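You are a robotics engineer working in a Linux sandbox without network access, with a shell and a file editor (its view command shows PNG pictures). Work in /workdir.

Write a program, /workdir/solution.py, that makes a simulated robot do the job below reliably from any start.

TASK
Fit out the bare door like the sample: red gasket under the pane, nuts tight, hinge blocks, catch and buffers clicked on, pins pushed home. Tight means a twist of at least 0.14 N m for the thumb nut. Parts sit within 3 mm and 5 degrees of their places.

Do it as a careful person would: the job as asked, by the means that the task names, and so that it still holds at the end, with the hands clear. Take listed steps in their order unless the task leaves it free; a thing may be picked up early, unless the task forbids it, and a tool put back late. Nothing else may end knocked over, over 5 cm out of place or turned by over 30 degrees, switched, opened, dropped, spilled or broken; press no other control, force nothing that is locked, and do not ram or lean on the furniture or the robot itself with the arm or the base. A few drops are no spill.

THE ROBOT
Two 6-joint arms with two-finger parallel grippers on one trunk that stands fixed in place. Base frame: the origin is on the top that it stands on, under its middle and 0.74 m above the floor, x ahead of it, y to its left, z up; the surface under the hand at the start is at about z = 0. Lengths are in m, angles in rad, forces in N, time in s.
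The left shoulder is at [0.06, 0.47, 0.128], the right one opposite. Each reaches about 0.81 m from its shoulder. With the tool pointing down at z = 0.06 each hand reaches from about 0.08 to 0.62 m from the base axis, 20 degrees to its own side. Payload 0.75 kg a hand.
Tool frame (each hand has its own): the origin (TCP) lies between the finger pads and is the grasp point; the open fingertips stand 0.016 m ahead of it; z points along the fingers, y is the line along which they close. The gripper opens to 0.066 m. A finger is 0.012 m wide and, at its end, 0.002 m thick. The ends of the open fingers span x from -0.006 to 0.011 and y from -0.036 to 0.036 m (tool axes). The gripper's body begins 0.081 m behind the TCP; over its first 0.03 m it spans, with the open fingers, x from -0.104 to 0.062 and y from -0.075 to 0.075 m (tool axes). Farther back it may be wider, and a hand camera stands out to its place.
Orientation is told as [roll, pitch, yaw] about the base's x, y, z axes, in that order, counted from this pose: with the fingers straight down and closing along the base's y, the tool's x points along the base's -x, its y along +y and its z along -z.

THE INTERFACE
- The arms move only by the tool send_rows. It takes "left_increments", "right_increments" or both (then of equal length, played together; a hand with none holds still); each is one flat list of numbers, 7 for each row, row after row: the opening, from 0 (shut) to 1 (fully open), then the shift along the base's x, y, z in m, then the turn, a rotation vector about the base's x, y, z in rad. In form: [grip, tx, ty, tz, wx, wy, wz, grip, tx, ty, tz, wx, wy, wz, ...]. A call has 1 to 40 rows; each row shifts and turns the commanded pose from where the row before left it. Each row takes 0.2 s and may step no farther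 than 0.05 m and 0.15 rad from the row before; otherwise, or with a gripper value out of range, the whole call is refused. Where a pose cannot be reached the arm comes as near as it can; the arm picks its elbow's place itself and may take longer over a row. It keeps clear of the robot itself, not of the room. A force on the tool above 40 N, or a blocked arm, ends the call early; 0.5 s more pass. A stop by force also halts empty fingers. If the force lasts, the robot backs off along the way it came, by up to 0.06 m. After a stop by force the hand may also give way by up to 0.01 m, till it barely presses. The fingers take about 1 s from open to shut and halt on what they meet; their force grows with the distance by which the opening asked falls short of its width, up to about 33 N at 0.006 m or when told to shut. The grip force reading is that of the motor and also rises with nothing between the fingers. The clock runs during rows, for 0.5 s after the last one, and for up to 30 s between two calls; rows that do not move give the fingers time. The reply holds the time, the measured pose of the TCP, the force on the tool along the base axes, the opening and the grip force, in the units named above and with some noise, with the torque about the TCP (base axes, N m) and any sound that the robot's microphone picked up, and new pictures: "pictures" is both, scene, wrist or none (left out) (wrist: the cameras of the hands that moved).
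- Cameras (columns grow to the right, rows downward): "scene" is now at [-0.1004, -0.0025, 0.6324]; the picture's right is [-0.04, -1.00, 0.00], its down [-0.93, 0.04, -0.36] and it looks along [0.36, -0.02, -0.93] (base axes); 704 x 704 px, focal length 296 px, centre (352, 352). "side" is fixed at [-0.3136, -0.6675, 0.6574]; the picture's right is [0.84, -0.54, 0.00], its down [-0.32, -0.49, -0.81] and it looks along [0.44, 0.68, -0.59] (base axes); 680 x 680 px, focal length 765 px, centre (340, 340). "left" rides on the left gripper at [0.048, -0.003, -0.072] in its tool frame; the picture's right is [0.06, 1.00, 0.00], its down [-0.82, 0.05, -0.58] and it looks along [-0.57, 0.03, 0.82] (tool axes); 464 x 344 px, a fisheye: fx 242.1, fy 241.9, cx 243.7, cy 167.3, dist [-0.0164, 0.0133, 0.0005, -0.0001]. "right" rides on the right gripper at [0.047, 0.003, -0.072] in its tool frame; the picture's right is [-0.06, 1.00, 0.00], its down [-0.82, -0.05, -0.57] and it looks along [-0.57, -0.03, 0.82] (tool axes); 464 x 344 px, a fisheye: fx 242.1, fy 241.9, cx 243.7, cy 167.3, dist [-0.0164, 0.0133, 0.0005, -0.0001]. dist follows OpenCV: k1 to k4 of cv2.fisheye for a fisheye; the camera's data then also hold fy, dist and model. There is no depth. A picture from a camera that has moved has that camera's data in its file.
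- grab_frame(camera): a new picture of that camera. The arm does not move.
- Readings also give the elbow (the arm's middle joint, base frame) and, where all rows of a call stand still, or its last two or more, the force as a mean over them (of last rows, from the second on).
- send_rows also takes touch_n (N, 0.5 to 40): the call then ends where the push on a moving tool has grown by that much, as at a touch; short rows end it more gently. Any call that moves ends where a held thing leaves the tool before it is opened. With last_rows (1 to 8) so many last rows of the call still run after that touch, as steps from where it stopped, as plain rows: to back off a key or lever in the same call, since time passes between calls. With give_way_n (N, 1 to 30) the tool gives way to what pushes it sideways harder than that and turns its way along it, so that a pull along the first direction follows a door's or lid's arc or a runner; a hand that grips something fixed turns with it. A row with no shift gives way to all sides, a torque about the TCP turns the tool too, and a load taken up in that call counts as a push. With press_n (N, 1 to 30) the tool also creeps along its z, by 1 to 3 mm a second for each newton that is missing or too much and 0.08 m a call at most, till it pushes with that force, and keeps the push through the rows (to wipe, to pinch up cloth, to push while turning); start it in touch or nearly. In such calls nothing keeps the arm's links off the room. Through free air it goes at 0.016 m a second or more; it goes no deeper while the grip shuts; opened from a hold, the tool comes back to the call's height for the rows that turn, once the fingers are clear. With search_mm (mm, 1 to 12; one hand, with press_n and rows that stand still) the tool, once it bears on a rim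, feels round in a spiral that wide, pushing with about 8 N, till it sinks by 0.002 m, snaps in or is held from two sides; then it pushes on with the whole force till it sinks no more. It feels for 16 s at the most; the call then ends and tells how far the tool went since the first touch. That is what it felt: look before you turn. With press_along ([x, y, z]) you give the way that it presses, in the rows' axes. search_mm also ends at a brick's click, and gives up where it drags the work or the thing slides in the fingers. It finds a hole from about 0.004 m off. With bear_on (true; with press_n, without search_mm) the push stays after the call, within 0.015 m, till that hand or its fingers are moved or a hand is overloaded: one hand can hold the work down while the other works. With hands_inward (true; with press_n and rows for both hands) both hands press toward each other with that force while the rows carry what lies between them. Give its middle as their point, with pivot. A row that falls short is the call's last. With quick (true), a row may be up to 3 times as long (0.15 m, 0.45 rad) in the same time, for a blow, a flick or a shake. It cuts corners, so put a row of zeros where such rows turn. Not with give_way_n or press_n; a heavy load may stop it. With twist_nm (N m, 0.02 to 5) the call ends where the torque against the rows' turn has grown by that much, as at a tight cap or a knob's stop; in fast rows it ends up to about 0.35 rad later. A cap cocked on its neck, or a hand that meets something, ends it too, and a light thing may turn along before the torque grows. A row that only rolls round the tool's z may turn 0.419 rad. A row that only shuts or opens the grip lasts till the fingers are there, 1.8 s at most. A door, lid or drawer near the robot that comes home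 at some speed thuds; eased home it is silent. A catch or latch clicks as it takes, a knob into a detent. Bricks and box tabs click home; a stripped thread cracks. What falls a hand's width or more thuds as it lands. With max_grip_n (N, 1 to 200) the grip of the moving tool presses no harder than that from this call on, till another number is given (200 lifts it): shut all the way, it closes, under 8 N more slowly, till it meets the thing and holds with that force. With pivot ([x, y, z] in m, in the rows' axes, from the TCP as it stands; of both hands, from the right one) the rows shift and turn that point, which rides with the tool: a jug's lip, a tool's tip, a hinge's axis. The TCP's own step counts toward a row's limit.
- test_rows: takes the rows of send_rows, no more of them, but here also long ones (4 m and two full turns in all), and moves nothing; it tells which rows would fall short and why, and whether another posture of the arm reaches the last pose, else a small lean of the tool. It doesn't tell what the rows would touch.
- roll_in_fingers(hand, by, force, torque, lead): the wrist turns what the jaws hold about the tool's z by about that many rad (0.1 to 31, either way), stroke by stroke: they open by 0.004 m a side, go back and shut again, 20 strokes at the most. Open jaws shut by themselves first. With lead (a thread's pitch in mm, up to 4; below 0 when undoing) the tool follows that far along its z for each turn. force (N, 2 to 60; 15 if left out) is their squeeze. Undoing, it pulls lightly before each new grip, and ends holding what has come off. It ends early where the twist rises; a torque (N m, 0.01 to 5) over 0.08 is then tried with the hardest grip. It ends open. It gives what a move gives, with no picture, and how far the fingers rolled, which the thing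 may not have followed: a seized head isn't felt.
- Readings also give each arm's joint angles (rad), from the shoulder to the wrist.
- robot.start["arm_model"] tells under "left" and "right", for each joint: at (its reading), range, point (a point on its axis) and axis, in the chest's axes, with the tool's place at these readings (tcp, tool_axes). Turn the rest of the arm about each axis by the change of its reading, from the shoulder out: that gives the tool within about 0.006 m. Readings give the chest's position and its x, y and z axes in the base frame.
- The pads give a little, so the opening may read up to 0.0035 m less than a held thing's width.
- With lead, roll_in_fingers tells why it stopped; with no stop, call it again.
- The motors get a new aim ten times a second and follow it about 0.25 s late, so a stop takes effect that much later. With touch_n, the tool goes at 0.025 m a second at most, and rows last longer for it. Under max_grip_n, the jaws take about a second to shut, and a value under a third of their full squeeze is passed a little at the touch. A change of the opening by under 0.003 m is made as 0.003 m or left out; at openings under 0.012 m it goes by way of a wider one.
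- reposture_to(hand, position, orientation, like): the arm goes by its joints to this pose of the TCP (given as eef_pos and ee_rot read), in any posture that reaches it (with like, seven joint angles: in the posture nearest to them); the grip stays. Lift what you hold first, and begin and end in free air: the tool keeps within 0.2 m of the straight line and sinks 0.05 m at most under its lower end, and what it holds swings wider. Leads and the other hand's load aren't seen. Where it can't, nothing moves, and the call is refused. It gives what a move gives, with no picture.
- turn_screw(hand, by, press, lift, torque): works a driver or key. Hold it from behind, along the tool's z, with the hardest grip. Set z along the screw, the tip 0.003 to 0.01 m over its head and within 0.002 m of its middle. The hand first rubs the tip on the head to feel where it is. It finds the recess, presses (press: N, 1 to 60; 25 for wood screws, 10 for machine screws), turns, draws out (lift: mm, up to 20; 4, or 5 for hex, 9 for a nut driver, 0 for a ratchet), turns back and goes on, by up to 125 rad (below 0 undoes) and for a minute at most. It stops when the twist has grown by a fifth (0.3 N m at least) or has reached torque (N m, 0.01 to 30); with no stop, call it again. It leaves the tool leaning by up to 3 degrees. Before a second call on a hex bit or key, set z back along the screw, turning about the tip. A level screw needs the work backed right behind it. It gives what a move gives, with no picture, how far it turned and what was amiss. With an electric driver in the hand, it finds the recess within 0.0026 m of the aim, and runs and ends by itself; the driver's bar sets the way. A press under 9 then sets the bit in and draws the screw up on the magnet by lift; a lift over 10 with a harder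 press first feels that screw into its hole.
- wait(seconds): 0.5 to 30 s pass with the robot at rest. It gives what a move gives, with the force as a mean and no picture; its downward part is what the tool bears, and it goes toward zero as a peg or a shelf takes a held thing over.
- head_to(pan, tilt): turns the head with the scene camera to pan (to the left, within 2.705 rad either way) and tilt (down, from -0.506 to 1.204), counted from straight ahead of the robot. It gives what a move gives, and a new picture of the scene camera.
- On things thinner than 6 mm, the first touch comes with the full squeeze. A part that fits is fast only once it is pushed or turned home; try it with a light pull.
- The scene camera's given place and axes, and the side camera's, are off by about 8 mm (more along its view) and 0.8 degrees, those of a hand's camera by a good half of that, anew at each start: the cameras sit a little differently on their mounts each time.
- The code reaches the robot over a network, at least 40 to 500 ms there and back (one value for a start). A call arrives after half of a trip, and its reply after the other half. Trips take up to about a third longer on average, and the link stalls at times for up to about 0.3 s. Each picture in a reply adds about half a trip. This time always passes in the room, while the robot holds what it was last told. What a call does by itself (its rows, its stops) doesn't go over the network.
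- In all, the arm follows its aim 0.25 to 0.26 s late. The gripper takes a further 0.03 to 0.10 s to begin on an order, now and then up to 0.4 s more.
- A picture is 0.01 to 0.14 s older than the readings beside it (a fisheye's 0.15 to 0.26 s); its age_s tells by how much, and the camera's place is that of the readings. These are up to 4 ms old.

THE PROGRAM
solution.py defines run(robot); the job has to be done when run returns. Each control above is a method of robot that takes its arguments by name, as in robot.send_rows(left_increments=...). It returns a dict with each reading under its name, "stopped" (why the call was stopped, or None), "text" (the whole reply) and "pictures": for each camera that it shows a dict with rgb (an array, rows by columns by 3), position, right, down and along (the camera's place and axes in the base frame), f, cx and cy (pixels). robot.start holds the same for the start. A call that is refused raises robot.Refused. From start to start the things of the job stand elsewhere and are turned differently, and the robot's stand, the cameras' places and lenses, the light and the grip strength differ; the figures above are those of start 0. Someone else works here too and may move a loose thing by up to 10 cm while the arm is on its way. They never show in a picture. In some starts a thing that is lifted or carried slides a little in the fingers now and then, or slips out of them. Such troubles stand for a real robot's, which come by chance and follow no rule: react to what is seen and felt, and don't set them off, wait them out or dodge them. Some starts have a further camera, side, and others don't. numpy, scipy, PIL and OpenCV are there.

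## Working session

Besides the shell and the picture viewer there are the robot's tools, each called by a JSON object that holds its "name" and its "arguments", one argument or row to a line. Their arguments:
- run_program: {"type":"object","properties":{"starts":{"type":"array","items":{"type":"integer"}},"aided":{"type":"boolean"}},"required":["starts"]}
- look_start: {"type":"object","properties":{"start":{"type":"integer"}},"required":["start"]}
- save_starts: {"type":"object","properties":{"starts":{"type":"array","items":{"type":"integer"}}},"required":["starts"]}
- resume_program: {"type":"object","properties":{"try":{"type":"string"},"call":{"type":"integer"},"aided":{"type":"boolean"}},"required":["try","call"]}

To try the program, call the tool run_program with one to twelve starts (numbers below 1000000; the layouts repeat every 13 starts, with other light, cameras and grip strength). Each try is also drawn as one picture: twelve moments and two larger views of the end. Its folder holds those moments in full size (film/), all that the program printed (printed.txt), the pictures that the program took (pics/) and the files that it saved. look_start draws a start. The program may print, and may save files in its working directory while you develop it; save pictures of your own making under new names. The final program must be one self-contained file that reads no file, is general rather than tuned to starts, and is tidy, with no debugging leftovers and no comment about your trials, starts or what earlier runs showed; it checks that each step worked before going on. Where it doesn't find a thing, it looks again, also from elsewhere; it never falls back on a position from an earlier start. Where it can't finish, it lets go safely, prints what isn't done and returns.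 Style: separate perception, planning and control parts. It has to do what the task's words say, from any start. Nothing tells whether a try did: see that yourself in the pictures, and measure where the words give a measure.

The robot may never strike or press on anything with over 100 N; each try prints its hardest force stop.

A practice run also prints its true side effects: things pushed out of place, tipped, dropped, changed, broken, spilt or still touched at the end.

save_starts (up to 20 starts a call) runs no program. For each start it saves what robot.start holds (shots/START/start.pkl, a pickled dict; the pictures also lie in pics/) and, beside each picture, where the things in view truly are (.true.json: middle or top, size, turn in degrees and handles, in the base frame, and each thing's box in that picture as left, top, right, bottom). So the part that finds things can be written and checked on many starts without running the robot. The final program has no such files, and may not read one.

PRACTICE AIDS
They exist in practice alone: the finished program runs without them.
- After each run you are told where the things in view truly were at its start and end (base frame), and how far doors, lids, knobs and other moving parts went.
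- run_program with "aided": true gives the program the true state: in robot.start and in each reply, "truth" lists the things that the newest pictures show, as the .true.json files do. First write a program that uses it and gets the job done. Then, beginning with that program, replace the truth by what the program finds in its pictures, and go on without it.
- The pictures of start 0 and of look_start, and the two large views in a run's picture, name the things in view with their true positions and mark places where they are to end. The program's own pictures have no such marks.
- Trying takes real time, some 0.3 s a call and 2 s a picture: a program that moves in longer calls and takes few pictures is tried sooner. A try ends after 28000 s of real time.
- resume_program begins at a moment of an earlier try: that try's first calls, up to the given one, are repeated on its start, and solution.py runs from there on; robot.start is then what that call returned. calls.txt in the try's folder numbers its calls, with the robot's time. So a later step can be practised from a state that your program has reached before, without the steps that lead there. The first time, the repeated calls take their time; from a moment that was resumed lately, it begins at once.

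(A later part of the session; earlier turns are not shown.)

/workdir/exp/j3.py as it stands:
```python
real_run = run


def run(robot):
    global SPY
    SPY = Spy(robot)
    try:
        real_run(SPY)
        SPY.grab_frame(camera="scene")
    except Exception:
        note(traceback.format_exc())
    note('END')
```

View /workdir/runs/040_start180/film.png

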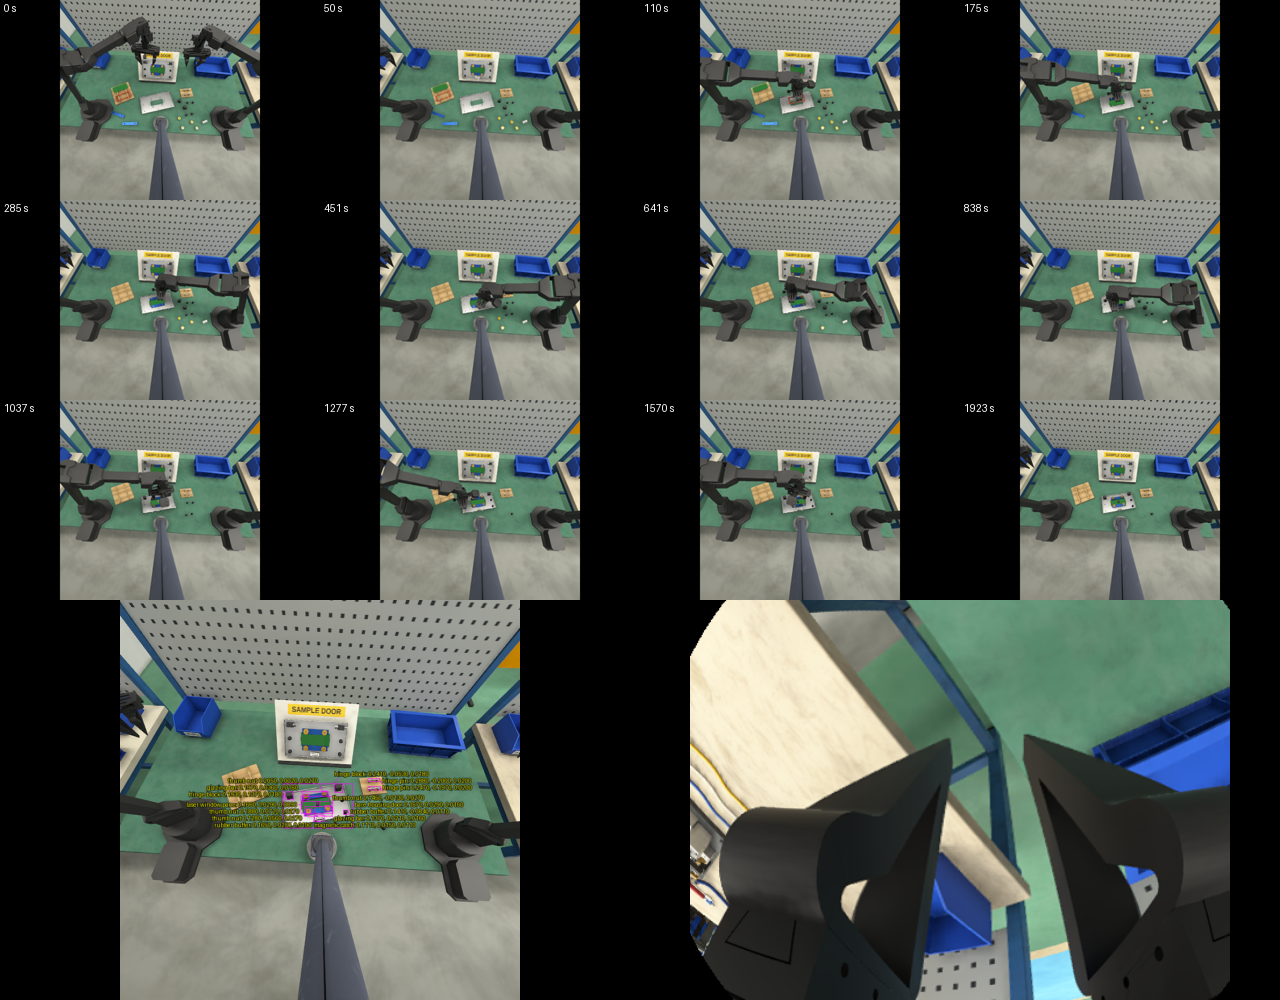

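```bash
cd /workdir; ls; grep -n "class Screwing" -A140 src/65_fitter.py
```

```text
exp
old
pics
py
runs
shots
solution.py
src
start0
tools
view
343:class Screwing(Handler):
344-    """The thumb nuts. Twists are counted beyond the drag of the wrist and of the thread."""
345-
346-    TIGHT, AMPLE = 0.14, 0.2    # N m; weak fingers slip before the twist is ample, and then try several times
347-    TURNS = 6                   # about as many lie between the thread's start and the glazing bar
348-    OPENING, DEPTH, MOST_LIFT = 0.034, 0.0054, 0.005
349-
350-    def __init__(self, rig, lookout):
351-        super().__init__(rig, lookout)
352-        self.stroke = None      # the least and the greatest roll of the wrist
353-        self.turned, self.drags, self.twists, self.stiff = 0.0, [0.07], [], False
354-        self.lift = 0.0         # how much higher the fingers are held since they have met the glazing bar
355-
356-    def put(self, arm, seat):
357-        self.present(arm, seat, (0, 0, 0.02))
358-        self.stroke = first, last = plan_stroke(arm, self.stand)
359-        note('  stroke %.2f %.2f' % (first, last))  #DEV
360-        if last - first < 1.5:
361-            raise Trouble("there is no room to turn it")
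362-        arm.roll_to(min(first + 2.6, last), still=1)
363-        arm.find_axis(first)
364-        pose = seat.pose(yaw_of(inverse(self.calibration.door) @ arm.pose @ arm.held))
365-        self.glance(arm, self.goal(arm, raised(pose, 0.02)))
366-        self.enter(arm, seat, pose)
367-        if self.short_of(arm, pose)[2] > 0.0058 and arm.force[2] < 5:
368-            arm.steer(arm.held[:3, 3], self.goal(arm, raised(pose, 0.004)))
369-        arm.ease_off()
370-        self.spin(arm)
371-        if not self.stays(arm, pose):
372-            arm.roll_to(first)
373-            raise Trouble("it runs off its stud")
374-        arm.grasp, self.turned, self.twists = None, 0.0, []
375-
376-    def spin(self, arm):
377-        """Roll to the end of the stroke, or until the nut gets stiff."""
378-        self.stiff = bool(arm.roll_to(self.stroke[1], 0.2, twist_nm=0.1)["stopped"])
379-        self.drags += [arm.torque[2]] * (not self.stiff)
380-
381-    def stays(self, arm, pose):
382-        """Whether the held nut is still on its stud; it may have dragged the door along."""
383-        seen = False
384-        if length(self.short_of(arm, pose)[:2]) > 0.003:
385-            self.calibration.doubt(self.calibration.DOOR, 0.005, 0.03)
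386-            seen = self.lookout.see_door(arm, arm.view(), (16, 8, 4, 3))
387-        note('  stays', self.short_of(arm, pose) * 1e3, seen, self.stiff)  #DEV
388-        return length(self.short_of(arm, pose)[:2]) < (0.0055 if seen else 0.009)
389-
390-    @property
391-    def tight(self):
392-        best = max(self.twists, default=0)
393-        return best > self.AMPLE or len(self.twists) >= (3 if best > 1.2 * self.TIGHT else 5)
394-
395-    def finish(self, arm, seat):
396-        """Run the nut down its stud, stroke by stroke, and tighten it."""
397-        def say(text): note('  ', text, (inverse(self.calibration.door @ seat.pose()) @ arm.pose @ frame((0, 0, TIP)))[:3, 3] * 1e3 - [0, 0, arm.overhang * 1e3], 'lean', arm.pose[:2, 2] * 1e3, 'roll %.2f' % arm.roll, 'F', arm.force, 'Tz %.3f' % arm.torque[2], 'w %.1f' % (arm.width * 1e3))  #DEV
398-        say('rests')  #DEV
399-        if not self.grips(arm) and self.height(arm, seat) is None:
400-            raise Lost("it is not on its stud", Part(NUT, self.calibration.door @ seat.pose(), "steel"))
401-        first, last = self.stroke
402-        for _ in range(int(2 * np.pi * (self.TURNS + 2) / (last - first)) + 9):
403-            if self.tight:
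404-                break
405-            if not self.grips(arm):
406-                self.grip_anew(arm, seat, first)
407-                say('regripped')  #DEV
408-            if not (self.stiff or self.grips_bar(arm) or arm.roll > last - 0.5):
409-                self.spin(arm)
410-                say('stopped' if self.stiff else 'turned')  #DEV
411-            twist = self.tighten(arm) if self.stiff and arm.roll < last - 0.5 else None
412-            self.turned += arm.roll - first
413-            self.judge(arm, twist)
414-            self.let_go(arm, seat)
415-        else:
416-            raise Trouble("it does not get tight")
417-        height = self.height(arm, seat)
418-        note('  SEATED turns %.2f' % (self.turned / 2 / np.pi), 'twists', np.array(self.twists) * 1e3)  #DEV
419-        if self.turned < 2 * np.pi * (self.TURNS - 0.7) and (height is None or height > 0.0025):
420-            self.twists = []
421-            raise Trouble("it jams before it is down")
422-        if max(self.twists) < self.TIGHT:
423-            print(f"The {seat} slips in the fingers at {max(self.twists):.2f} N m.")
424-
425-    @staticmethod
426-    def grips(arm):
427-        return arm.opening == 0 and arm.width > 0.6 * NUT.size[0]
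428-
429-    @staticmethod
430-    def grips_bar(arm):
431-        """Whether the fingers stand wider than they do round the nut alone, which dents their pads."""
432-        return arm.width > NUT.size[0] - 0.0003
433-
434-    def height(self, arm, seat):
435-        """Look from above how high the nut stands over the glazing bar. None if it is not on its stud."""
436-        arm.opening = self.OPENING
437-        view = self.look_over(arm, seat)
438-        for again in (False, True):
439-            if again:
440-                view = self.lookout.look_at_door(arm, hover(arm.pose @ flat(0.015, 0), 0.11))
441-            pose = raised(self.calibration.door @ seat.pose(), 0.002)
442-            fit = fit_pose(view, NUT, pose, [3e-4, 3e-4, 0.004, 0.005, 0.005, 0], (8, 4, 2))
443-            note('  nut height', fs(fit), fit.values * 1e3 + [0, 0, 2, 0, 0, 0] if fit else '')  #DEV
444-            if fit and fit.share > 0.5:
445-                return 0.002 + fit.values[2]
446-        return None
447-
448-    def tips_over_bar(self, arm, seat, height, point):
449-        """The upright pose that has a point of the tool on the stud's axis, at a height over the glazing bar."""
450-        place = apply(self.calibration.door, seat.place) + UP * (height + self.lift + arm.overhang)
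451-        return hand_pose(*place, yaw_of(arm.pose @ FINGERS_DOWN)) @ frame(-point)
452-
453-    def let_go(self, arm, seat):
454-        """Open the fingers and lift them well off the glazing bar; first off the nut if they have slipped from it."""
455-        arm.ease_off()
456-        if not self.grips(arm):
457-            arm.move(raised(arm.pose, 0.02), step=0.008)
458-        arm.grip(self.OPENING)
459-        rise = arm.miss(self.tips_over_bar(arm, seat, 0.011, TIP * UP))[2]
460-        if rise > 0.003:
461-            arm.steer(TIP * UP, raised(arm.pose, rise))
462-
463-    def grip_anew(self, arm, seat, roll):
464-        """Roll back, and shut the fingers round the nut again, wherever the door has crept.
465-
466-        To spin it, it is taken on the wrist's axis; to tighten it, deep in the middle of the pads."""
467-        self.calibration.doubt(self.calibration.DOOR, 0.001, 0.01)
468-        if not self.lookout.see_door(arm, arm.view(arm.roll_to(roll, still=2, pictures="wrist"))):
469-            self.look_over(arm, seat)
470-        point, height = (FINGERTIPS, 0.005) if self.stiff else (TIP * UP, 0.0065)
471-        goal = self.tips_over_bar(arm, seat, height, point)
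472-        miss = arm.miss(goal, point)
473-        lean = miss[3:5] - arm.fine_turns(miss[:3], miss[5], point)[1]
474-        if length(lean) > 0.03 or length(miss[:2]) > 0.006 or miss[2] < -0.02:
475-            arm.move(raised(arm.pose, max(0.018 + miss[2], 0)), step=0.008)
476-            arm.aim(goal, point, 0.018 * UP)
477-            arm.steer(point, raised(goal, 0.016))
478-        for _ in range(4):
479-            miss = arm.miss(goal, point)
480-            note('    centre', miss * 1e3)  #DEV
481-            if length(miss[:2]) < 0.0009 and abs(miss[2]) < 0.0025:
482-                break
483-            arm.steer(point, raised(goal, -miss[2] * (abs(miss[2]) < 0.0025)))
```

```bash
cd /workdir; cat src/70_job.py; cat /tmp/ed.py; wc -l solution.py
```

```text
# ======================================================================================================
# The job
# ======================================================================================================

class Job:
    """Goes through the seats in their order, and tries again where a step fails."""

    TRIES = 14
    SKILLS = {GASKET: Laying, PANE: Laying, BAR: Laying, NUT: Screwing,
              BLOCK: Clicking, CATCH: Clicking, BUFFER: Clicking, PIN: Pinning}

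    def __init__(self, rig):
        self.rig, self.calibration = rig, rig.calibration
        self.lookout = Lookout(rig)
        self.handler = None
        self.wanted = None  # the loose part that is to be taken next, about where it lies
        self.misses = []    # the poses at which parts were looked for in vain

    def nearest_arm(self, place):
        return min(self.rig.arms, key=lambda arm: length(place[:2] - arm.chain.shoulder[:2]))

    def holder(self):
        return next((arm for arm in self.rig.arms if arm.grasp), None)

    def effort(self, arm, part):
        return min(awkwardness(arm, self.handler.stand, part.pose @ grasp.tool) for grasp in grasps_of(part.kind))

    def taker(self, part, seat):
        """The arm that is to take a part: the nearer one, unless only the other one gets at it."""
        arm = self.nearest_arm(part.pose[:3, 3])
        if part.kind in (GASKET, PANE) and self.handler.origin:     # it may have to go back there
            arm = self.nearest_arm(self.handler.origin.pose[:3, 3])
        elif part.ground == "green":
            arm = self.fitter(seat)
        other = self.rig.other(arm)
        return other if np.isinf(self.effort(arm, part)) and np.isfinite(self.effort(other, part)) else arm

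    def fitter(self, seat):
        """The arm that suits a seat best: the nearer one or, for a pin, the one toward which it is pushed."""
        return self.nearest_arm(apply(self.calibration.door @ seat.pose(), (0.4 * (seat.kind is PIN), 0, 0)))

    def choose(self, seat):
        """The loose part for a seat that is easiest to get at."""
        def missed(part):
            return sum(length((part.pose - pose)[:2, 3]) < 0.03 for pose in self.misses)

        for again in (False, True):
            if again:
                self.lookout.survey()
            parts = [part for part in self.lookout.bench.parts if part.kind is seat.kind and missed(part) < 2]
            if parts:
                return min(parts, key=lambda part: self.effort(self.taker(part, seat), part) + 5 * missed(part))
        return self.lookout.search(seat.kind)

    def fetch(self, seat):
        """Get a part into a hand that can bring it to the seat. Gives that arm."""
        arm = self.holder()
        if not arm:
            self.wanted = self.wanted or self.choose(seat)
            arm = self.taker(self.wanted, seat)
        for _ in range(4):
            if not arm.grasp:
                self.handler.take(arm, self.wanted)
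            self.wanted, fitter = None, self.fitter(seat)
            if (arm.grasp.final and (arm is fitter or seat.kind is not PIN)
                    and plan_seating(arm, self.handler.stand, self.calibration.door, seat, arm.held)):
                return arm
            if seat.kind in (GASKET, PANE):
                self.wanted = self.handler.put_back(arm)
                arm = self.taker(self.wanted, seat)
            else:
                self.wanted, arm = self.handler.pass_on(arm, fitter), fitter
        raise Trouble("no hand can bring it there")

    def regroup(self):
        """After a failed step: free and lift the hands, and see what they still hold."""
        for arm in sorted(self.rig.arms, key=lambda arm: -arm.pose[2, 2]):   # a leaning hand may be in the other's way
            if not arm.grasp and arm.opening == 0 and arm.width > 0.003:
                arm.grip(arm.width + 0.01)
            if not arm.grasp and arm.pose[2, 3] < CARRY_Z:
                arm.move(arm.lifted(0.11), step=0.015)
        arm = self.holder()
        if arm:
            self.wanted = None
            self.handler.check_hold(arm, arm.look(arm.lifted(0.1), step=0.015))
        for arm in self.rig.arms:
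            arm.leave_mast()

    def make_room(self, seat, room):
        """See that a seat on the near side of the door has not crept up to the mast."""
        door = self.calibration.door
        if seat.kind in (CATCH, BUFFER) and length(apply(door, seat.place)[:2]) < room and not self.holder():
            self.handler.draw_door(self.nearest_arm(door[:3, 3]), seat)

    def fit(self, seat):
        self.handler, arm = self.SKILLS[seat.kind](self.rig, self.lookout), None
        self.wanted, self.misses = None, []
        for attempt in range(self.TRIES):
            try:
                if attempt:
                    self.regroup()
                self.make_room(seat, 0.09 + 0.004 * min(attempt, 4))
                if not arm:
                    if self.holder() and attempt % 3 == 2:
                        self.wanted = self.handler.put_back(self.holder())
                    holder = self.fetch(seat)
                    self.handler.put(holder, seat)
                    arm = holder
                self.handler.finish(arm, seat)
                self.rig.done.append(seat)
                return
            except FAULTS as trouble:
                note('TROUBLE', trouble, '' if isinstance(trouble, Trouble) else traceback.format_exc())  #DEV
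                print(f"The {seat}: {trouble}.")
                if isinstance(trouble, Lost):
                    self.misses += [self.wanted.pose] if self.wanted and not trouble.part else []
                    arm, self.wanted = None, trouble.part
                    if not trouble.part:
                        self.lookout.bench.parts = []
        raise Trouble(f"the {seat} could not be fitted")

    def work(self):
        try:
            for seat in SEATS:
                if seat not in self.rig.done:  #DEV
                    self.fit(seat)  #DEV
                continue  #DEV
                self.fit(seat)
        finally:
            if self.holder():
                self.handler.put_back(self.holder())


def run(robot):
    rig = Rig(robot)
    robot.rig = rig  #DEV
    for step in (lambda: Job(rig).work(), *(arm.park for arm in rig.arms)):
        try:
            step()
        except FAULTS as trouble:
            print(f"Stopped: {trouble}.")
    missing = [str(seat) for seat in SEATS if seat not in rig.done]
    print("Not done: " + "; ".join(missing) if missing else "The door is fitted out.")
import re
def sub(f, a, b, n=1):
    p=f if f[0]=='/' else '/workdir/src/'+f; s=open(p).read()
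    assert s.count(a)==n, (f, a, s.count(a))
    open(p,'w').write(s.replace(a,b))
2381 solution.py
```

```bash
cd /workdir; sed -n 483,540p src/65_fitter.py; ls runs | tail -15; cat runs/040_start183/printed.txt | head -40
```

```text
            arm.steer(point, raised(goal, -miss[2] * (abs(miss[2]) < 0.0025)))
        arm.grip(0)
        if not self.grips(arm):
            raise Trouble("the fingers miss it")

    def tighten(self, arm):
        """Turn on in small steps, until the twist is ample or the fingers have slipped over one of the nut's edges."""
        felt, twist = [], 0.0
        while len(felt) < 17 and twist < self.AMPLE and arm.roll < 2.95 and self.grips(arm):
            arm.roll_to(arm.roll + 0.04, still=1)
            felt.append(arm.torque[2] - np.median(self.drags))
            twist = max(twist, np.sum(felt[-3:]) / 3)
        note('   felt', np.round(np.array(felt) * 1e2).astype(int), 'twist %.3f' % twist, 'drag %.3f' % np.median(self.drags), 'w %.1f' % (arm.width * 1e3))  #DEV
        return twist

    def judge(self, arm, twist):
        """Count a twist as the nut's, unless the fingers have met the glazing bar; so they have if it comes early."""
        hard, early = twist is not None and twist > 0.09, self.turned < 2 * np.pi * (self.TURNS - 0.15)
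        if self.grips_bar(arm) or (hard and early and self.lift < self.MOST_LIFT):
            self.stiff, self.lift = bool(self.twists), min(self.lift + 0.003, self.MOST_LIFT)
            note('  LIFT %.0f' % (self.lift * 1e3))  #DEV
        elif hard:
            self.twists.append(twist)
        elif twist is not None and self.grips(arm) and not self.twists:
            self.stiff = False


class Pinning(Handler):
    """The hinge pins. The other hand holds the loose door down while a pin is pushed."""

    def __init__(self, rig, lookout):
        super().__init__(rig, lookout)
        self.shortfall = 0.0    # how far the pin has still to go
        self.trials = cycle(self.TRIALS[2:])

    @staticmethod
    def bears(arm):
        return arm.pose[2, 3] < 0.07 and arm.force[2] > 10

    def hold_door(self, arm, seat):
        """Press the door down by its other hinge block, unless the hand does so already."""
        for force in (18, 15, 12):
            if self.bears(arm):
                break
            door = self.calibration.door
            plan = plan_hold(arm, self.stand, door, seat)
            if not plan:
                break
            arm.opening = 0
            self.lookout.see_door(arm, arm.look(*plan[1], raised(plan[0], 0.02)))
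            goal = raised(self.calibration.door @ inverse(door) @ plan[0], arm.overhang)
            arm.move(raised(goal, 0.005), step=0.008)
            arm.press(force, rows=12, bear_on=True)
            note('  helper miss', arm.miss(goal) * 1e3, 'F', arm.force, 'joints', arm.joints)  #DEV
        if not self.bears(arm):
            raise Trouble("no hand can hold the door down")

    def free_door(self, arm):
037_start171
038_start167
039_start167
040_start172
040_start173
040_start174
040_start175
040_start176
040_start177
040_start178
040_start179
040_start180
040_start181
040_start182
040_start183
The thumb nut at (36, -31) mm on the door slips in the fingers at 0.13 N m.
The door is fitted out.
```

```bash
cd /workdir; head -c 1500 runs/040_start183/calls.txt; echo; wc -l runs/040_start183/calls.txt; ls runs/040_start183; grep -h "felt" runs/037_start*/printed.txt | head -60
```

```text
1 4.0 s send_rows
2 7.8 s send_rows
3 7.8 s grab_frame
4 13.4 s send_rows
5 13.7 s test_rows
6 17.3 s send_rows
7 17.5 s test_rows
8 20.9 s send_rows
9 21.1 s test_rows
10 29.1 s send_rows
11 29.3 s test_rows
12 32.5 s send_rows
13 32.7 s test_rows
14 34.9 s send_rows
15 35.1 s test_rows
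16 37.6 s send_rows
17 38.9 s send_rows
18 40.3 s send_rows
19 41.5 s send_rows
20 42.6 s send_rows
21 43.8 s send_rows
22 49.1 s send_rows
23 53.5 s send_rows
24 53.8 s test_rows
25 57.1 s send_rows
26 57.3 s test_rows
27 60.7 s send_rows
28 60.9 s test_rows
29 69.1 s send_rows
30 69.3 s test_rows
31 72.5 s send_rows
32 72.7 s test_rows
33 74.9 s send_rows
34 75.2 s test_rows
35 77.3 s send_rows
36 78.8 s send_rows
37 80.2 s send_rows
38 81.4 s send_rows
39 82.5 s send_rows
40 83.7 s send_rows
41 88.1 s send_rows
42 90.7 s test_rows
43 95.3 s send_rows
44 96.2 s test_rows
45 97.6 s send_rows
46 99.0 s send_rows
47 100.3 s send_rows
48 101.5 s send_rows
49 103.1 s send_rows
50 103.3 s test_rows
51 103.3 s test_rows
52 107.9 s send_rows
53 109.5 s send_rows
54 111.1 s send_rows
55 112.2 s send_rows
56 113.4 s send_rows
57 114.4 s send_rows
58 115.1 s send_rows
59 116.6 s send_rows
60 119.0 s send_rows
61 119.7 s test_rows
62 122.9 s send_rows
63 123.7 s test_rows
64 125.1 s send_rows
65 126.5 s send_rows
66 127.8 s send_rows
67 129.5 s send_rows
68 131.1 s send_rows
69 131.2 s test_rows
70 131.3 s test_rows
71 136.3 s send_rows
72 137.8 s send_rows
73 139.4 s send_rows
74 140.5 s send_rows
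75 
1262 runs/040_start183/calls.txt
calls.txt
film
film.png
pics
printed.txt
solution.py
```

```bash
cd /workdir; grep -h "SEATED" runs/03[3-7]_start*/printed.txt | awk '{n=NF-4; if (n>=5) print}' | head -60; echo; for f in runs/03[3-7]_start*/printed.txt; do if grep -q "SEATED.*\[1[0-5][0-9]\.[0-9]* *1[0-5]" $f; then echo $f; fi; done
```

```text
(no output)
```

```bash
cd /workdir; grep -l "SEATED" runs/*/printed.txt | tail -30; grep -h "SEATED" runs/0[23]*/printed.txt | awk '{n=NF-4; if (n>=5) print}' | head -60
```

```text
(no output)
```

```bash
cd /workdir; ls runs | head -50; ls runs | wc -l; ls runs/037_start171 runs/036*59; head -30 runs/037_start171/printed.txt; ls old | tail -20
```

```text
002_start0
003_start0
003_start1
003_start2
004_start0
004_start15
004_start18
004_start25
004_start7
004_start9
005_start0
005_start1
005_start2
005_start3
005_start4
005_start5
006_start0
006_start1
006_start2
006_start4
006_start5
006_start7
007_start0
007_start1
007_start2
007_start3
008_start0
008_start1
008_start2
009_start0
009_start1
009_start2
009_start3
009_start4
009_start5
010_start0
010_start1
010_start2
010_start3
010_start4
010_start5
011_start2
011_start20
011_start21
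011_start22
011_start23
011_start24
011_start26
011_start27
012_start26
227
runs/036_start159:
calls.txt
film
film.png
log.pkl
notes.txt
pics
printed.txt
solution.py

runs/037_start171:
calls.txt
film
film.png
log.pkl
notes.txt
pics
printed.txt
solution.py
The door is fitted out.
solution_040.py
src_009
src_010
src_011
src_012
src_016
src_017
src_018
src_020
src_025
src_028
src_030
src_033
src_036
src_037
src_040
src_a
```

```bash
cd /workdir; for f in runs/0[23]*/notes.txt; do grep -H "SEATED" $f; done | awk '{ if (NF>=10) print}' | cut -c1-200 | head -60
```

```text
runs/020_start39/notes.txt:[76 139s]   SEATED sur 1 share 0.98 52/52 30/30 0/2 68/68 12/14 [-0.2 -0.0 -0.1 25.9  5.2  5.7]
runs/020_start39/notes.txt:[128 226s]   SEATED sur 0 share 0.97 64/64 8/8 66/66 25/30 [ 0.9 -0.0 -0.9  4.8 -1.3  3.0]
runs/020_start39/notes.txt:[165 276s]   SEATED sur 2 share 1.00 148/148 28/28 148/148 27/28 [  1.0  -0.3   0.4  31.9 -20.1  -1.6]
runs/020_start39/notes.txt:[201 330s]   SEATED sur 3 share 1.00 148/148 28/28 170/170 27/28 [  0.9   0.5  -3.1 -10.2 -13.8   7.0]
runs/020_start39/notes.txt:[202 333s]   SEATED sur 7 share 0.99 148/148 28/28 11/11 157/159 27/28 [  0.9   1.0  -3.6   1.6 -56.3  -0.6]
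runs/020_start39/notes.txt:[228 373s]   SEATED sur 1 share 1.00 132/132 130/130 28/28 [  0.7  -0.1  -1.2 -14.5  14.5  -2.6]
runs/020_start40/notes.txt:[76 136s]   SEATED sur 1 share 0.98 60/62 47/47 11/12 [ -0.1  -0.2  -0.6 -18.5   4.2  -3.5]
runs/020_start40/notes.txt:[122 193s]   SEATED sur 0 share 0.88 48/63 61/61 27/30 [-0.6  0.4 -0.6 -5.9  8.5 -0.5]
runs/020_start40/notes.txt:[155 235s]   SEATED sur 1 share 1.01 148/148 5/3 146/146 28/28 [-0.4  0.5 -1.6 19.1 -0.1 -2.5]
runs/020_start40/notes.txt:[193 278s]   SEATED sur 1 share 1.00 148/148 50/50 148/148 27/28 [-0.2  0.5 -1.7 -6.7 -4.7  0.2]
runs/020_start41/notes.txt:[77 135s]   SEATED sur 0 share 0.99 66/66 30/30 49/51 11/11 [-0.5  0.6 -0.3 -5.1  7.1  1.9]
runs/020_start41/notes.txt:[109 176s]   SEATED sur 0 share 0.88 65/65 44/63 30/30 [-0.6  0.5 -0.6 -3.3 -0.3  0.4]
runs/020_start41/notes.txt:[149 224s]   SEATED sur 2 share 1.00 148/148 11/11 28/28 11/11 148/148 28/28 [ 0.6  0.4 -2.3 15.2 -0.7 -8.8]
runs/020_start41/notes.txt:[254 370s]   SEATED sur 7 share 0.50 0/136 139/139 11/28 [-1.9 -4.5 -0.7 16.3 13.9  3.8]
runs/020_start41/notes.txt:[255 375s]   SEATED sur 8 share 0.50 0/148 10/28 7/11 159/159 11/28 [ -3.8  -3.9   0.6 -15.0  -4.1   4.9]
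runs/020_start42/notes.txt:[80 142s]   SEATED sur 1 share 0.97 61/61 43/46 12/12 [ -0.2   0.3  -0.5 -27.8   2.0  -1.8]
runs/020_start42/notes.txt:[139 240s]   SEATED sur 0 share 0.91 63/63 55/65 26/30 [ 0.8 -0.5 -0.6  3.7  2.7  0.2]
runs/020_start42/notes.txt:[175 284s]   SEATED sur 1 share 1.00 141/141 142/142 28/28 [ 1.0 -0.1 -0.9 18.1  0.8  0.8]
runs/020_start42/notes.txt:[209 329s]   SEATED sur 1 share 0.95 141/146 144/144 18/28 [-0.9 -0.4 -0.9 -7.3  3.0  1.6]
runs/020_start43/notes.txt:[79 164s]   SEATED sur 1 share 0.99 43/45 32/32 2/2 66/66 13/13 [-0.6 -0.3  0.2 17.9  7.2 -4.0]
runs/020_start43/notes.txt:[110 215s]   SEATED sur 0 share 0.95 64/64 62/62 22/30 [-0.7  0.1 -0.4 -9.5  8.3  0.8]
runs/020_start43/notes.txt:[147 274s]   SEATED sur 1 share 0.86 134/148 20/17 138/147 0/28 [  0.1  -0.2  -0.5   1.9 -20.8  -0.7]
runs/020_start43/notes.txt:[201 348s]   SEATED sur 1 share 0.78 123/148 9/6 125/147 0/28 [  0.5  -0.1  -0.5  -0.0 -19.3   3.4]
runs/020_start44/notes.txt:[79 147s]   SEATED sur 0 share 0.98 61/61 46/48 7/7 [-0.3  0.4 -0.4 -7.3  1.7 -0.2]
runs/020_start44/notes.txt:[163 282s]   SEATED sur 1 share 0.88 58/62 60/60 15/30 [ -0.7  -0.4  -0.9 -27.3   6.6   1.0]
runs/020_start44/notes.txt:[196 329s]   SEATED sur 2 share 0.99 147/148 1/0 145/145 26/28 [  0.4  -0.5  -1.7 -32.0 -14.4  -0.9]
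runs/020_start44/notes.txt:[245 398s]   SEATED sur 1 share 1.00 148/148 28/27 148/148 28/28 [-0.8  0.5 -0.9  6.2  5.5  0.9]
runs/020_start45/notes.txt:[77 135s]   SEATED sur 0 share 0.98 62/62 47/50 10/10 [-0.7  0.1 -0.4 -4.9  3.7 -7.2]
runs/020_start45/notes.txt:[114 182s]   SEATED sur 0 share 1.00 61/61 30/30 63/63 [  0.3  -0.2  -0.2   2.5 -14.5  -0.1]
runs/020_start45/notes.txt:[178 260s]   SEATED sur 1 share 1.00 143/143 146/146 28/28 [ 1.1  0.1 -1.1 16.8  8.4  6.6]
runs/020_start45/notes.txt:[211 302s]   SEATED sur 1 share 1.00 144/144 142/142 28/28 [ -1.0  -0.2  -1.0 -19.4   0.0  -2.1]
runs/020_start46/notes.txt:[87 148s]   SEATED sur 1 share 1.00 55/55 56/56 10/10 [-0.3  0.0 -0.1 21.4  0.8  0.2]
runs/020_start46/notes.txt:[121 189s]   SEATED sur 1 share 0.74 66/66 34/36 23/66 24/30 [-0.9  0.5 -0.3 -9.2 11.0  3.4]
runs/020_start46/notes.txt:[157 231s]   SEATED sur 4 share 0.84 148/148 0/28 148/148 0/28 [  0.1   1.1   2.7   0.8  36.1   4.0]
runs/020_start46/notes.txt:[190 272s]   SEATED sur 2 share 1.00 148/148 28/28 148/148 28/28 [ -0.1  -0.4  -2.4   7.0 -20.2  -1.0]
runs/020_start47/notes.txt:[75 131s]   SEATED sur 0 share 0.99 66/66 30/30 56/57 10/10 [-0.6  0.1 -0.8  5.0  3.6  0.9]
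runs/020_start47/notes.txt:[111 174s]   SEATED sur 1 share 0.90 47/62 59/59 30/30 [-0.6 -0.6 -1.1 -1.6  6.4 -3.5]
runs/020_start47/notes.txt:[144 216s]   SEATED sur 2 share 1.00 148/148 28/28 148/148 28/28 [ 0.6  0.1 -1.7 25.4 -5.1 -7.6]
runs/020_start47/notes.txt:[187 278s]   SEATED sur 2 share 1.00 148/148 11/11 28/28 11/11 148/148 28/28 [ 0.7  1.0 -2.6 12.7  0.5  1.7]
runs/020_start48/notes.txt:[79 148s]   SEATED sur 0 share 0.99 66/66 34/34 43/44 11/12 [-0.3  0.5 -0.4 -6.4  7.0  0.4]
runs/020_start48/notes.txt:[123 207s]   SEATED sur 24 share 0.39 54/54 0/54 0/30 [  0.7  -7.3  -1.0   4.3 -12.9  96.7]
runs/020_start48/notes.txt:[124 210s]   SEATED sur 20 share 0.45 66/66 7/33 0/50 0/14 [  6.1   0.6   0.4   0.5 -35.2  92.0]
runs/021_start42/notes.txt:[61 124s]   SEATED sur 0 share 0.99 61/61 49/49 8/9 [ -0.3  -0.5  -0.4 -11.6   6.8  -2.6]
runs/021_start42/notes.txt:[78 154s]   SEATED sur 0 share 0.91 62/62 56/64 24/30 [ 0.5 -0.2 -0.4  4.6  4.4  7.8]
runs/021_start42/notes.txt:[99 188s]   SEATED sur 1 share 0.87 132/146 142/144 4/28 [ -0.9  -0.2  -1.1   2.3 -28.2   3.6]
runs/021_start42/notes.txt:[118 214s]   SEATED sur 0 share 0.90 130/143 142/142 10/28 [-0.2 -0.1 -0.3 -6.6 10.5 -1.5]
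runs/021_start43/notes.txt:[60 140s]   SEATED sur 0 share 1.00 64/64 52/52 8/8 [-1.0  0.2 -0.3  1.2  6.1 -7.1]
runs/021_start43/notes.txt:[77 171s]   SEATED sur 1 share 0.95 65/65 62/62 22/30 [ -1.0  -0.3  -0.5 -15.0   9.3  -2.2]
runs/021_start43/notes.txt:[97 206s]   SEATED sur 0 share 0.81 125/146 131/144 0/28 [  0.0   0.1  -0.6  -0.7 -18.0  -4.5]
runs/021_start43/notes.txt:[116 240s]   SEATED sur 0 share 0.85 136/148 137/146 0/28 [-0.0 -0.0 -0.2 -0.1 -1.9 -7.2]
runs/021_start45/notes.txt:[61 122s]   SEATED sur 0 share 0.96 61/61 44/49 11/11 [ -0.5   0.3  -0.4 -16.9   0.0   0.2]
runs/021_start45/notes.txt:[78 152s]   SEATED sur 0 share 0.97 62/62 59/64 30/30 [ 0.2  0.4 -0.5 11.3 -0.9 -1.7]
runs/021_start45/notes.txt:[98 181s]   SEATED sur 1 share 1.00 142/142 145/145 28/28 [ 0.9  0.4 -0.9 15.3 -1.6 -0.6]
runs/021_start45/notes.txt:[118 211s]   SEATED sur 0 share 1.00 144/144 142/142 27/28 [-0.9  0.3 -0.8 -7.9 -0.0 -1.3]
runs/021_start46/notes.txt:[60 119s]   SEATED sur 0 share 0.98 64/64 50/53 7/7 [-0.0  0.2 -0.1  1.5 -2.8 -0.9]
runs/021_start46/notes.txt:[121 196s]   SEATED sur 1 share 0.81 64/64 32/62 30/30 [ 0.6  0.5 -0.4  9.5 19.6  7.3]
runs/021_start46/notes.txt:[140 223s]   SEATED sur 1 share 1.00 148/148 28/28 148/148 27/28 [  0.6  -0.3  -1.8 -15.9 -14.6   0.8]
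runs/021_start46/notes.txt:[161 252s]   SEATED sur 0 share 1.00 148/148 28/28 148/148 28/28 [-0.7 -0.0 -0.8 -8.8  5.8  4.3]
runs/021_start53/notes.txt:[60 124s]   SEATED sur 0 share 0.98 66/66 56/58 5/5 [-0.9 -0.4 -0.5 -4.7  3.0  2.7]
runs/021_start53/notes.txt:[78 152s]   SEATED sur 0 share 0.89 55/66 63/63 24/30 [-1.1 -0.3 -0.7  1.3 -4.8  0.3]
```

```bash
cd /workdir; for f in runs/0[23]*/notes.txt; do grep -H "SEATED turns" $f; done | awk '{ if (NF>=11) print}' | cut -c1-200 | head -60
```

```text
runs/026_start100/notes.txt:[706 1409s]   SEATED turns 6.42 twists [ 163.3  130.0  160.0  190.0]
runs/026_start106/notes.txt:[460 874s]   SEATED turns 6.61 twists [ 126.7  140.0  143.3  160.0  166.7]
runs/028_start116/notes.txt:[735 1326s]   SEATED turns 6.60 twists [ 160.0  150.0  133.3  133.3  140.0]
runs/030_start124/notes.txt:[322 568s]   SEATED turns 6.77 twists [ 166.7  166.7  166.7  143.3  183.3]
runs/030_start126/notes.txt:[352 626s]   SEATED turns 6.70 twists [ 150.0  166.7  156.7  176.7]
runs/030_start126/notes.txt:[697 1202s]   SEATED turns 6.58 twists [ 106.7  130.0  123.3  140.0  130.0]
runs/030_start127/notes.txt:[316 484s]   SEATED turns 6.57 twists [ 136.7  156.7  160.0  153.3  180.0]
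runs/030_start135/notes.txt:[391 643s]   SEATED turns 6.49 twists [ 136.7  166.7  146.7  170.0]
runs/030_start135/notes.txt:[594 919s]   SEATED turns 6.61 twists [ 136.7  153.3  140.0  140.0  146.7]
runs/033_start147/notes.txt:[529 826s]   SEATED turns 6.61 twists [ 103.3  153.3  123.3  143.3  166.7]
runs/033_start147/notes.txt:[749 1145s]   SEATED turns 6.66 twists [ 156.7  143.3  163.3  160.0  170.0]
runs/033_start147/notes.txt:[973 1478s]   SEATED turns 6.61 twists [ 150.0  143.3  126.7  160.0  156.7]
runs/036_start156/notes.txt:[294 483s]   SEATED turns 6.44 twists [ 156.7  136.7  160.0  186.7]
runs/037_start162/notes.txt:[386 530s]   SEATED turns 6.52 twists [ 113.3  140.0  153.3  113.3  140.0]
runs/037_start168/notes.txt:[313 515s]   SEATED turns 6.58 twists [ 153.3  143.3  136.7  146.7  136.7]
runs/037_start168/notes.txt:[633 1009s]   SEATED turns 6.57 twists [ 166.7  166.7  163.3  153.3  156.7]
runs/037_start168/notes.txt:[909 1356s]   SEATED turns 6.57 twists [ 120.0  133.3  126.7  160.0  186.7]
runs/037_start169/notes.txt:[313 553s]   SEATED turns 6.58 twists [ 103.3  103.3  150.0  130.0  133.3]
runs/037_start169/notes.txt:[478 826s]   SEATED turns 6.48 twists [ 120.0  156.7  143.3  173.3]
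runs/037_start169/notes.txt:[668 1136s]   SEATED turns 6.57 twists [ 146.7  146.7  143.3  116.7  153.3]
```

```bash
cd /workdir; grep -n "SEATED turns 6.58" -B62 runs/030_start126/notes.txt | grep -E "felt|regripped|stopped|SEATED" | cut -c1-220; echo; grep -n "SEATED turns 6.58" -B62 runs/037_start169/notes.txt | grep -E "felt|regripped|stopped|SEATED" | cut -c1-220; grep -n "def grip\b" -A22 src/*.py | head -60; grep -n "def roll_to" -A18 src/*.py; grep -n "max_grip" src/*.py
```

```text
332-[532 936s]    regripped [ 0.5 -0.5  4.5] lean [-14.6  -8.7] roll -2.84 F [ 0.8  1.9  4.4] Tz 0.000 w 18.7
339-[542 959s]    regripped [-1.6  1.5  6.8] lean [-6.3  0.5] roll -2.83 F [  3.5  10.0   0.0] Tz 0.010 w 18.5
345-[550 978s]    regripped [-1.3  1.3  8.6] lean [ -3.6 -11.2] roll -2.84 F [  4.2  10.4   0.4] Tz 0.060 w 19.0
350-[556 994s]    regripped [ 1.6 -1.0  3.2] lean [-12.7 -36.9] roll -2.84 F [-1.4 -4.2  1.3] Tz 0.010 w 19.0
356-[568 1021s]    regripped [-0.2  0.4  5.9] lean [-0.8 -2.6] roll -2.83 F [-3.7 -7.8  0.2] Tz 0.060 w 19.0
363-[578 1042s]    regripped [-1.6  1.3  7.7] lean [-3.9  2.3] roll -2.85 F [  2.5  10.5   0.2] Tz 0.000 w 19.0
364-[579 1050s]   > send_rows STOP:stopped in row 22 (right hand): the torque grew by the amount asked; the commanded pose is now the measured one stopped in row 22 (right hand): the torque grew by the amount asked; the 
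365-[579 1050s]    stopped [ 0.8  0.1  7.6] lean [-8.3 -8.6] roll 1.08 F [-2.0 -3.3 -0.1] Tz -0.170 w 18.5
366-[594 1068s]   > send_rows STOP:stopped in row 2 (right hand): the held thing left the tool; the commanded pose is now the measured one stopped in row 2 (right hand): the held thing left the tool; the commanded pose i
367-[594 1068s]    felt [ 8  9 11 11 10  9  8 -4  2  1  6  7  5  3 -9] twist 0.107 drag 0.090 w 0.0
373-[606 1087s]    regripped [ 2.9 -2.0  5.6] lean [-5.5  7.4] roll -2.87 F [-0.3  0.4 -1.8] Tz -0.050 w 19.0
374-[623 1107s]    felt [14 10 -2  9  5  4  0  5  0  9  3  8  9 14 11 14 10] twist 0.130 drag 0.090 w 19.0
379-[630 1117s]    regripped [ 2.7 -1.6  4.3] lean [ 0.8 -1.9] roll -2.85 F [-1.2 -4.6  2.7] Tz -0.020 w 18.7
380-[647 1137s]    felt [16 13  7  8  9  8  2  3  1 -1  6  3 10  6 15 10 12] twist 0.123 drag 0.090 w 19.0
384-[653 1146s]    regripped [ 2.7 -2.0  5.8] lean [13.2 -1.5] roll -2.83 F [-1.5 -3.0  2.5] Tz 0.090 w 18.7
385-[670 1166s]    felt [  8  12  12  11  13  13  10   5   3   0   1   3   5   6  13  14  15] twist 0.140 drag 0.090 w 18.7
389-[676 1175s]    regripped [ 1.5 -1.1  6.0] lean [ 17.2   2.3] roll -2.84 F [-0.3  0.0  4.3] Tz -0.020 w 18.7
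390-[693 1195s]    felt [ 2 12 16 11  9 12  9  6  9  6  6  3 -1  5 10 11  9] twist 0.130 drag 0.090 w 18.7
393:[697 1202s]   SEATED turns 6.58 twists [ 106.7  130.0  123.3  140.0  130.0]

140-[152 300s]    regripped [-0.0  0.2  7.1] lean [-2.6 -4.9] roll -2.85 F [ 0.6  1.3  1.9] Tz -0.040 w 19.0
147-[161 324s]    regripped [-0.9  0.5  4.7] lean [-2.8 -4.8] roll -2.83 F [-0.8  0.0  3.4] Tz 0.060 w 18.7
153-[169 342s]    regripped [ 0.2  0.0  5.8] lean [-3.8 -5.8] roll -2.85 F [ 0.3 -0.3  2.6] Tz -0.050 w 18.7
159-[177 362s]    regripped [ 0.5 -0.1  5.6] lean [-8.4 -6.5] roll -2.85 F [-0.6 -1.0  2.1] Tz 0.010 w 18.7
166-[186 384s]    regripped [-0.5  0.6  4.7] lean [-6.7 -6.5] roll -2.85 F [-1.1 -1.4  3.4] Tz 0.010 w 19.0
172-[194 405s]    regripped [ 0.7 -0.1  4.5] lean [-10.6 -12.2] roll -2.84 F [-1.1 -0.9  2.5] Tz -0.020 w 19.0
173-[195 412s]   > send_rows STOP:stopped in row 21 (right hand): the torque grew by the amount asked; the commanded pose is now the measured one stopped in row 21 (right hand): the torque grew by the amount asked; the c
174-[195 412s]    stopped [ 0.3  0.2  4.1] lean [ -4.1 -13.9] roll 1.00 F [ 0.8  2.0  3.0] Tz -0.180 w 19.0
175-[212 431s]    felt [ 8  4  6  3  0 -1  8  8  5  5  8 11  9 11 10  9 12] twist 0.103 drag 0.090 w 19.0
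180-[222 446s]    regripped [ 2.0 -0.6  5.9] lean [ 14.9   6.7] roll -2.83 F [ 1.8  1.9 -0.2] Tz -0.020 w 18.7
181-[239 466s]    felt [ 2 -1  8  6  5  9 12  6 13  5  5  3  3  6  2 -1  7] twist 0.103 drag 0.090 w 18.7
185-[245 473s]    regripped [ 3.0 -1.5  4.0] lean [ 1.7 -4.5] roll -2.84 F [-1.2 -3.3 -0.9] Tz -0.070 w 19.0
186-[262 492s]    felt [ 8  4  6  6  4 14 16 15 -1 17 12  9 11  4  8  0 -1] twist 0.150 drag 0.090 w 18.7
191-[269 502s]    regripped [ 3.3 -1.9  5.0] lean [  4.8 -13.3] roll -2.84 F [ 0.0 -0.1  2.3] Tz -0.050 w 19.0
192-[286 521s]    felt [ 10   4   4   1  10  11   3  16  14   8  16  14   9   8  10   2   5] twist 0.130 drag 0.090 w 19.0
196-[292 529s]    regripped [ 3.1 -1.5  3.7] lean [  4.7 -10.6] roll -2.84 F [-1.1 -2.9  1.9] Tz 0.100 w 19.0
197-[309 548s]    felt [  4   6   5   1   4   7  13  13   9  13  14  13   7   9  11   3   7] twist 0.133 drag 0.090 w 19.0
200:[313 553s]   SEATED turns 6.58 twists [ 103.3  103.3  150.0  130.0  133.3]
src/50_control.py:272:    def grip(self, opening):
src/50_control.py-273-        self.opening = opening
src/50_control.py-274-        return self.send([self.STILL])
src/50_control.py-275-
src/50_control.py-276-    def view(self, reply=None):
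src/50_control.py-277-        """What the hand's camera shows, in a reply or now."""
src/50_control.py-278-        reply = reply or self.rig.robot.grab_frame(camera=self.side)
src/50_control.py-279-        view = View(reply["pictures"][self.side])
src/50_control.py-280-        view.pose = self.calibration.camera(self.side, self.joints)
src/50_control.py-281-        view.clear = finger_cover(view, self.calibration.mount(self.side), self.width)
src/50_control.py-282-        return view.without_foot(self.chain.foot)
src/50_control.py-283-
src/50_control.py-284-    def look(self, *goals, **options):
src/50_control.py-285-        return self.view(self.move(*goals, still=2, pictures="wrist", **options))
src/50_control.py-286-
src/50_control.py-287-    @property
src/50_control.py-288-    def parking(self):
src/50_control.py-289-        side = np.sign(self.chain.shoulder[1])
src/50_control.py-290-        return hand_pose(0.30, 0.62 * side, 0.2, 0.5 * side)
src/50_control.py-291-
src/50_control.py-292-    def park(self):
src/50_control.py-293-        """Lift the hand and take it out of the way of the other hand and of the head's camera."""
src/50_control.py-294-        here, side = self.pose, np.sign(self.chain.shoulder[1])
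src/50_control.py:250:    def roll_to(self, roll, step=0.41, still=0, **options):
src/50_control.py-251-        """Turn the last joint alone."""
src/50_control.py-252-        angle = roll - self.roll
src/50_control.py-253-        self.slack = np.r_[self.slack[:5], self.mirror * np.sign(angle) * self.PLAY[5]]
src/50_control.py-254-        return self.send(self.roll_rows(angle, step) + [self.STILL] * still, **options)
src/50_control.py-255-
src/50_control.py-256-    def find_axis(self, roll):
src/50_control.py-257-        """Roll by about half a turn in free air, and learn the commanded axis from how the wrist sways."""
src/50_control.py-258-        joints, angle = self.joints, roll - self.roll
src/50_control.py-259-        self.roll_to(roll, still=1)
src/50_control.py-260-        across = np.linalg.svd(self.axis[None])[2][1:].T
src/50_control.py-261-        rates = np.linalg.inv(self.chain.walk(joints)[1])[3:5, 3:]
src/50_control.py-262-        sway = rates @ np.cross(self.axis, ((turn_matrix(self.axis * angle) - np.eye(3)) @ across).T).T
src/50_control.py-263-        error = across @ np.linalg.solve(sway, (self.joints - joints)[3:5])
src/50_control.py-264-        note('  axis error', error * 1e3, 'sway', (self.joints - joints) * 1e3)  #DEV
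src/50_control.py-265-        self.axis = unit(self.axis + turn_matrix(self.axis * angle) @ error)
src/50_control.py-266-
src/50_control.py-267-    def press(self, force, along=-UP, rows=8, aside=STILL, **options):
src/50_control.py-268-        """Creep along a direction until the hand pushes with this force, and make a small twist aside meanwhile."""
```

```bash
cd /workdir; grep -n "class Rig" -A22 src/*.py; grep -n "\.done" src/*.py exp/j3.py
```

```text
src/50_control.py:300:class Rig:
src/50_control.py-301-    """The robot, with all that is known of where its hands and the door are."""
src/50_control.py-302-
src/50_control.py-303-    def __init__(self, robot):
src/50_control.py-304-        self.robot = robot
src/50_control.py-305-        self.calibration = Calibration(robot.start)
src/50_control.py-306-        self.arms = [Arm(self, side) for side in ("right", "left")]
src/50_control.py-307-        self.sounds, self.done = [], []
src/50_control.py-308-
src/50_control.py-309-    def other(self, arm):
src/50_control.py-310-        return self.arms[1 - self.arms.index(arm)]
src/50_control.py-311-
src/50_control.py-312-    def heard(self, sound):
src/50_control.py-313-        return any(sound in str(sounds) for sounds in self.sounds)
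src/50_control.py-314-
src/50_control.py-315-    def call(self, control, **arguments):
src/50_control.py-316-        try:
src/50_control.py-317-            reply = getattr(self.robot, control)(**arguments)
src/50_control.py-318-        except self.robot.Refused as refusal:
src/50_control.py-319-            raise Trouble(f"a move was refused: {refusal}") from refusal
src/50_control.py-320-        for arm in self.arms:
src/50_control.py-321-            arm.read(reply)
src/50_control.py-322-        if reply.get("heard"):
src/50_control.py:307:        self.sounds, self.done = [], []
src/60_skills.py:150:                         for seat in self.rig.done)
src/70_job.py:112:                self.rig.done.append(seat)
src/70_job.py:127:                if seat not in self.rig.done:  #DEV
src/70_job.py:144:    missing = [str(seat) for seat in SEATS if seat not in rig.done]
```

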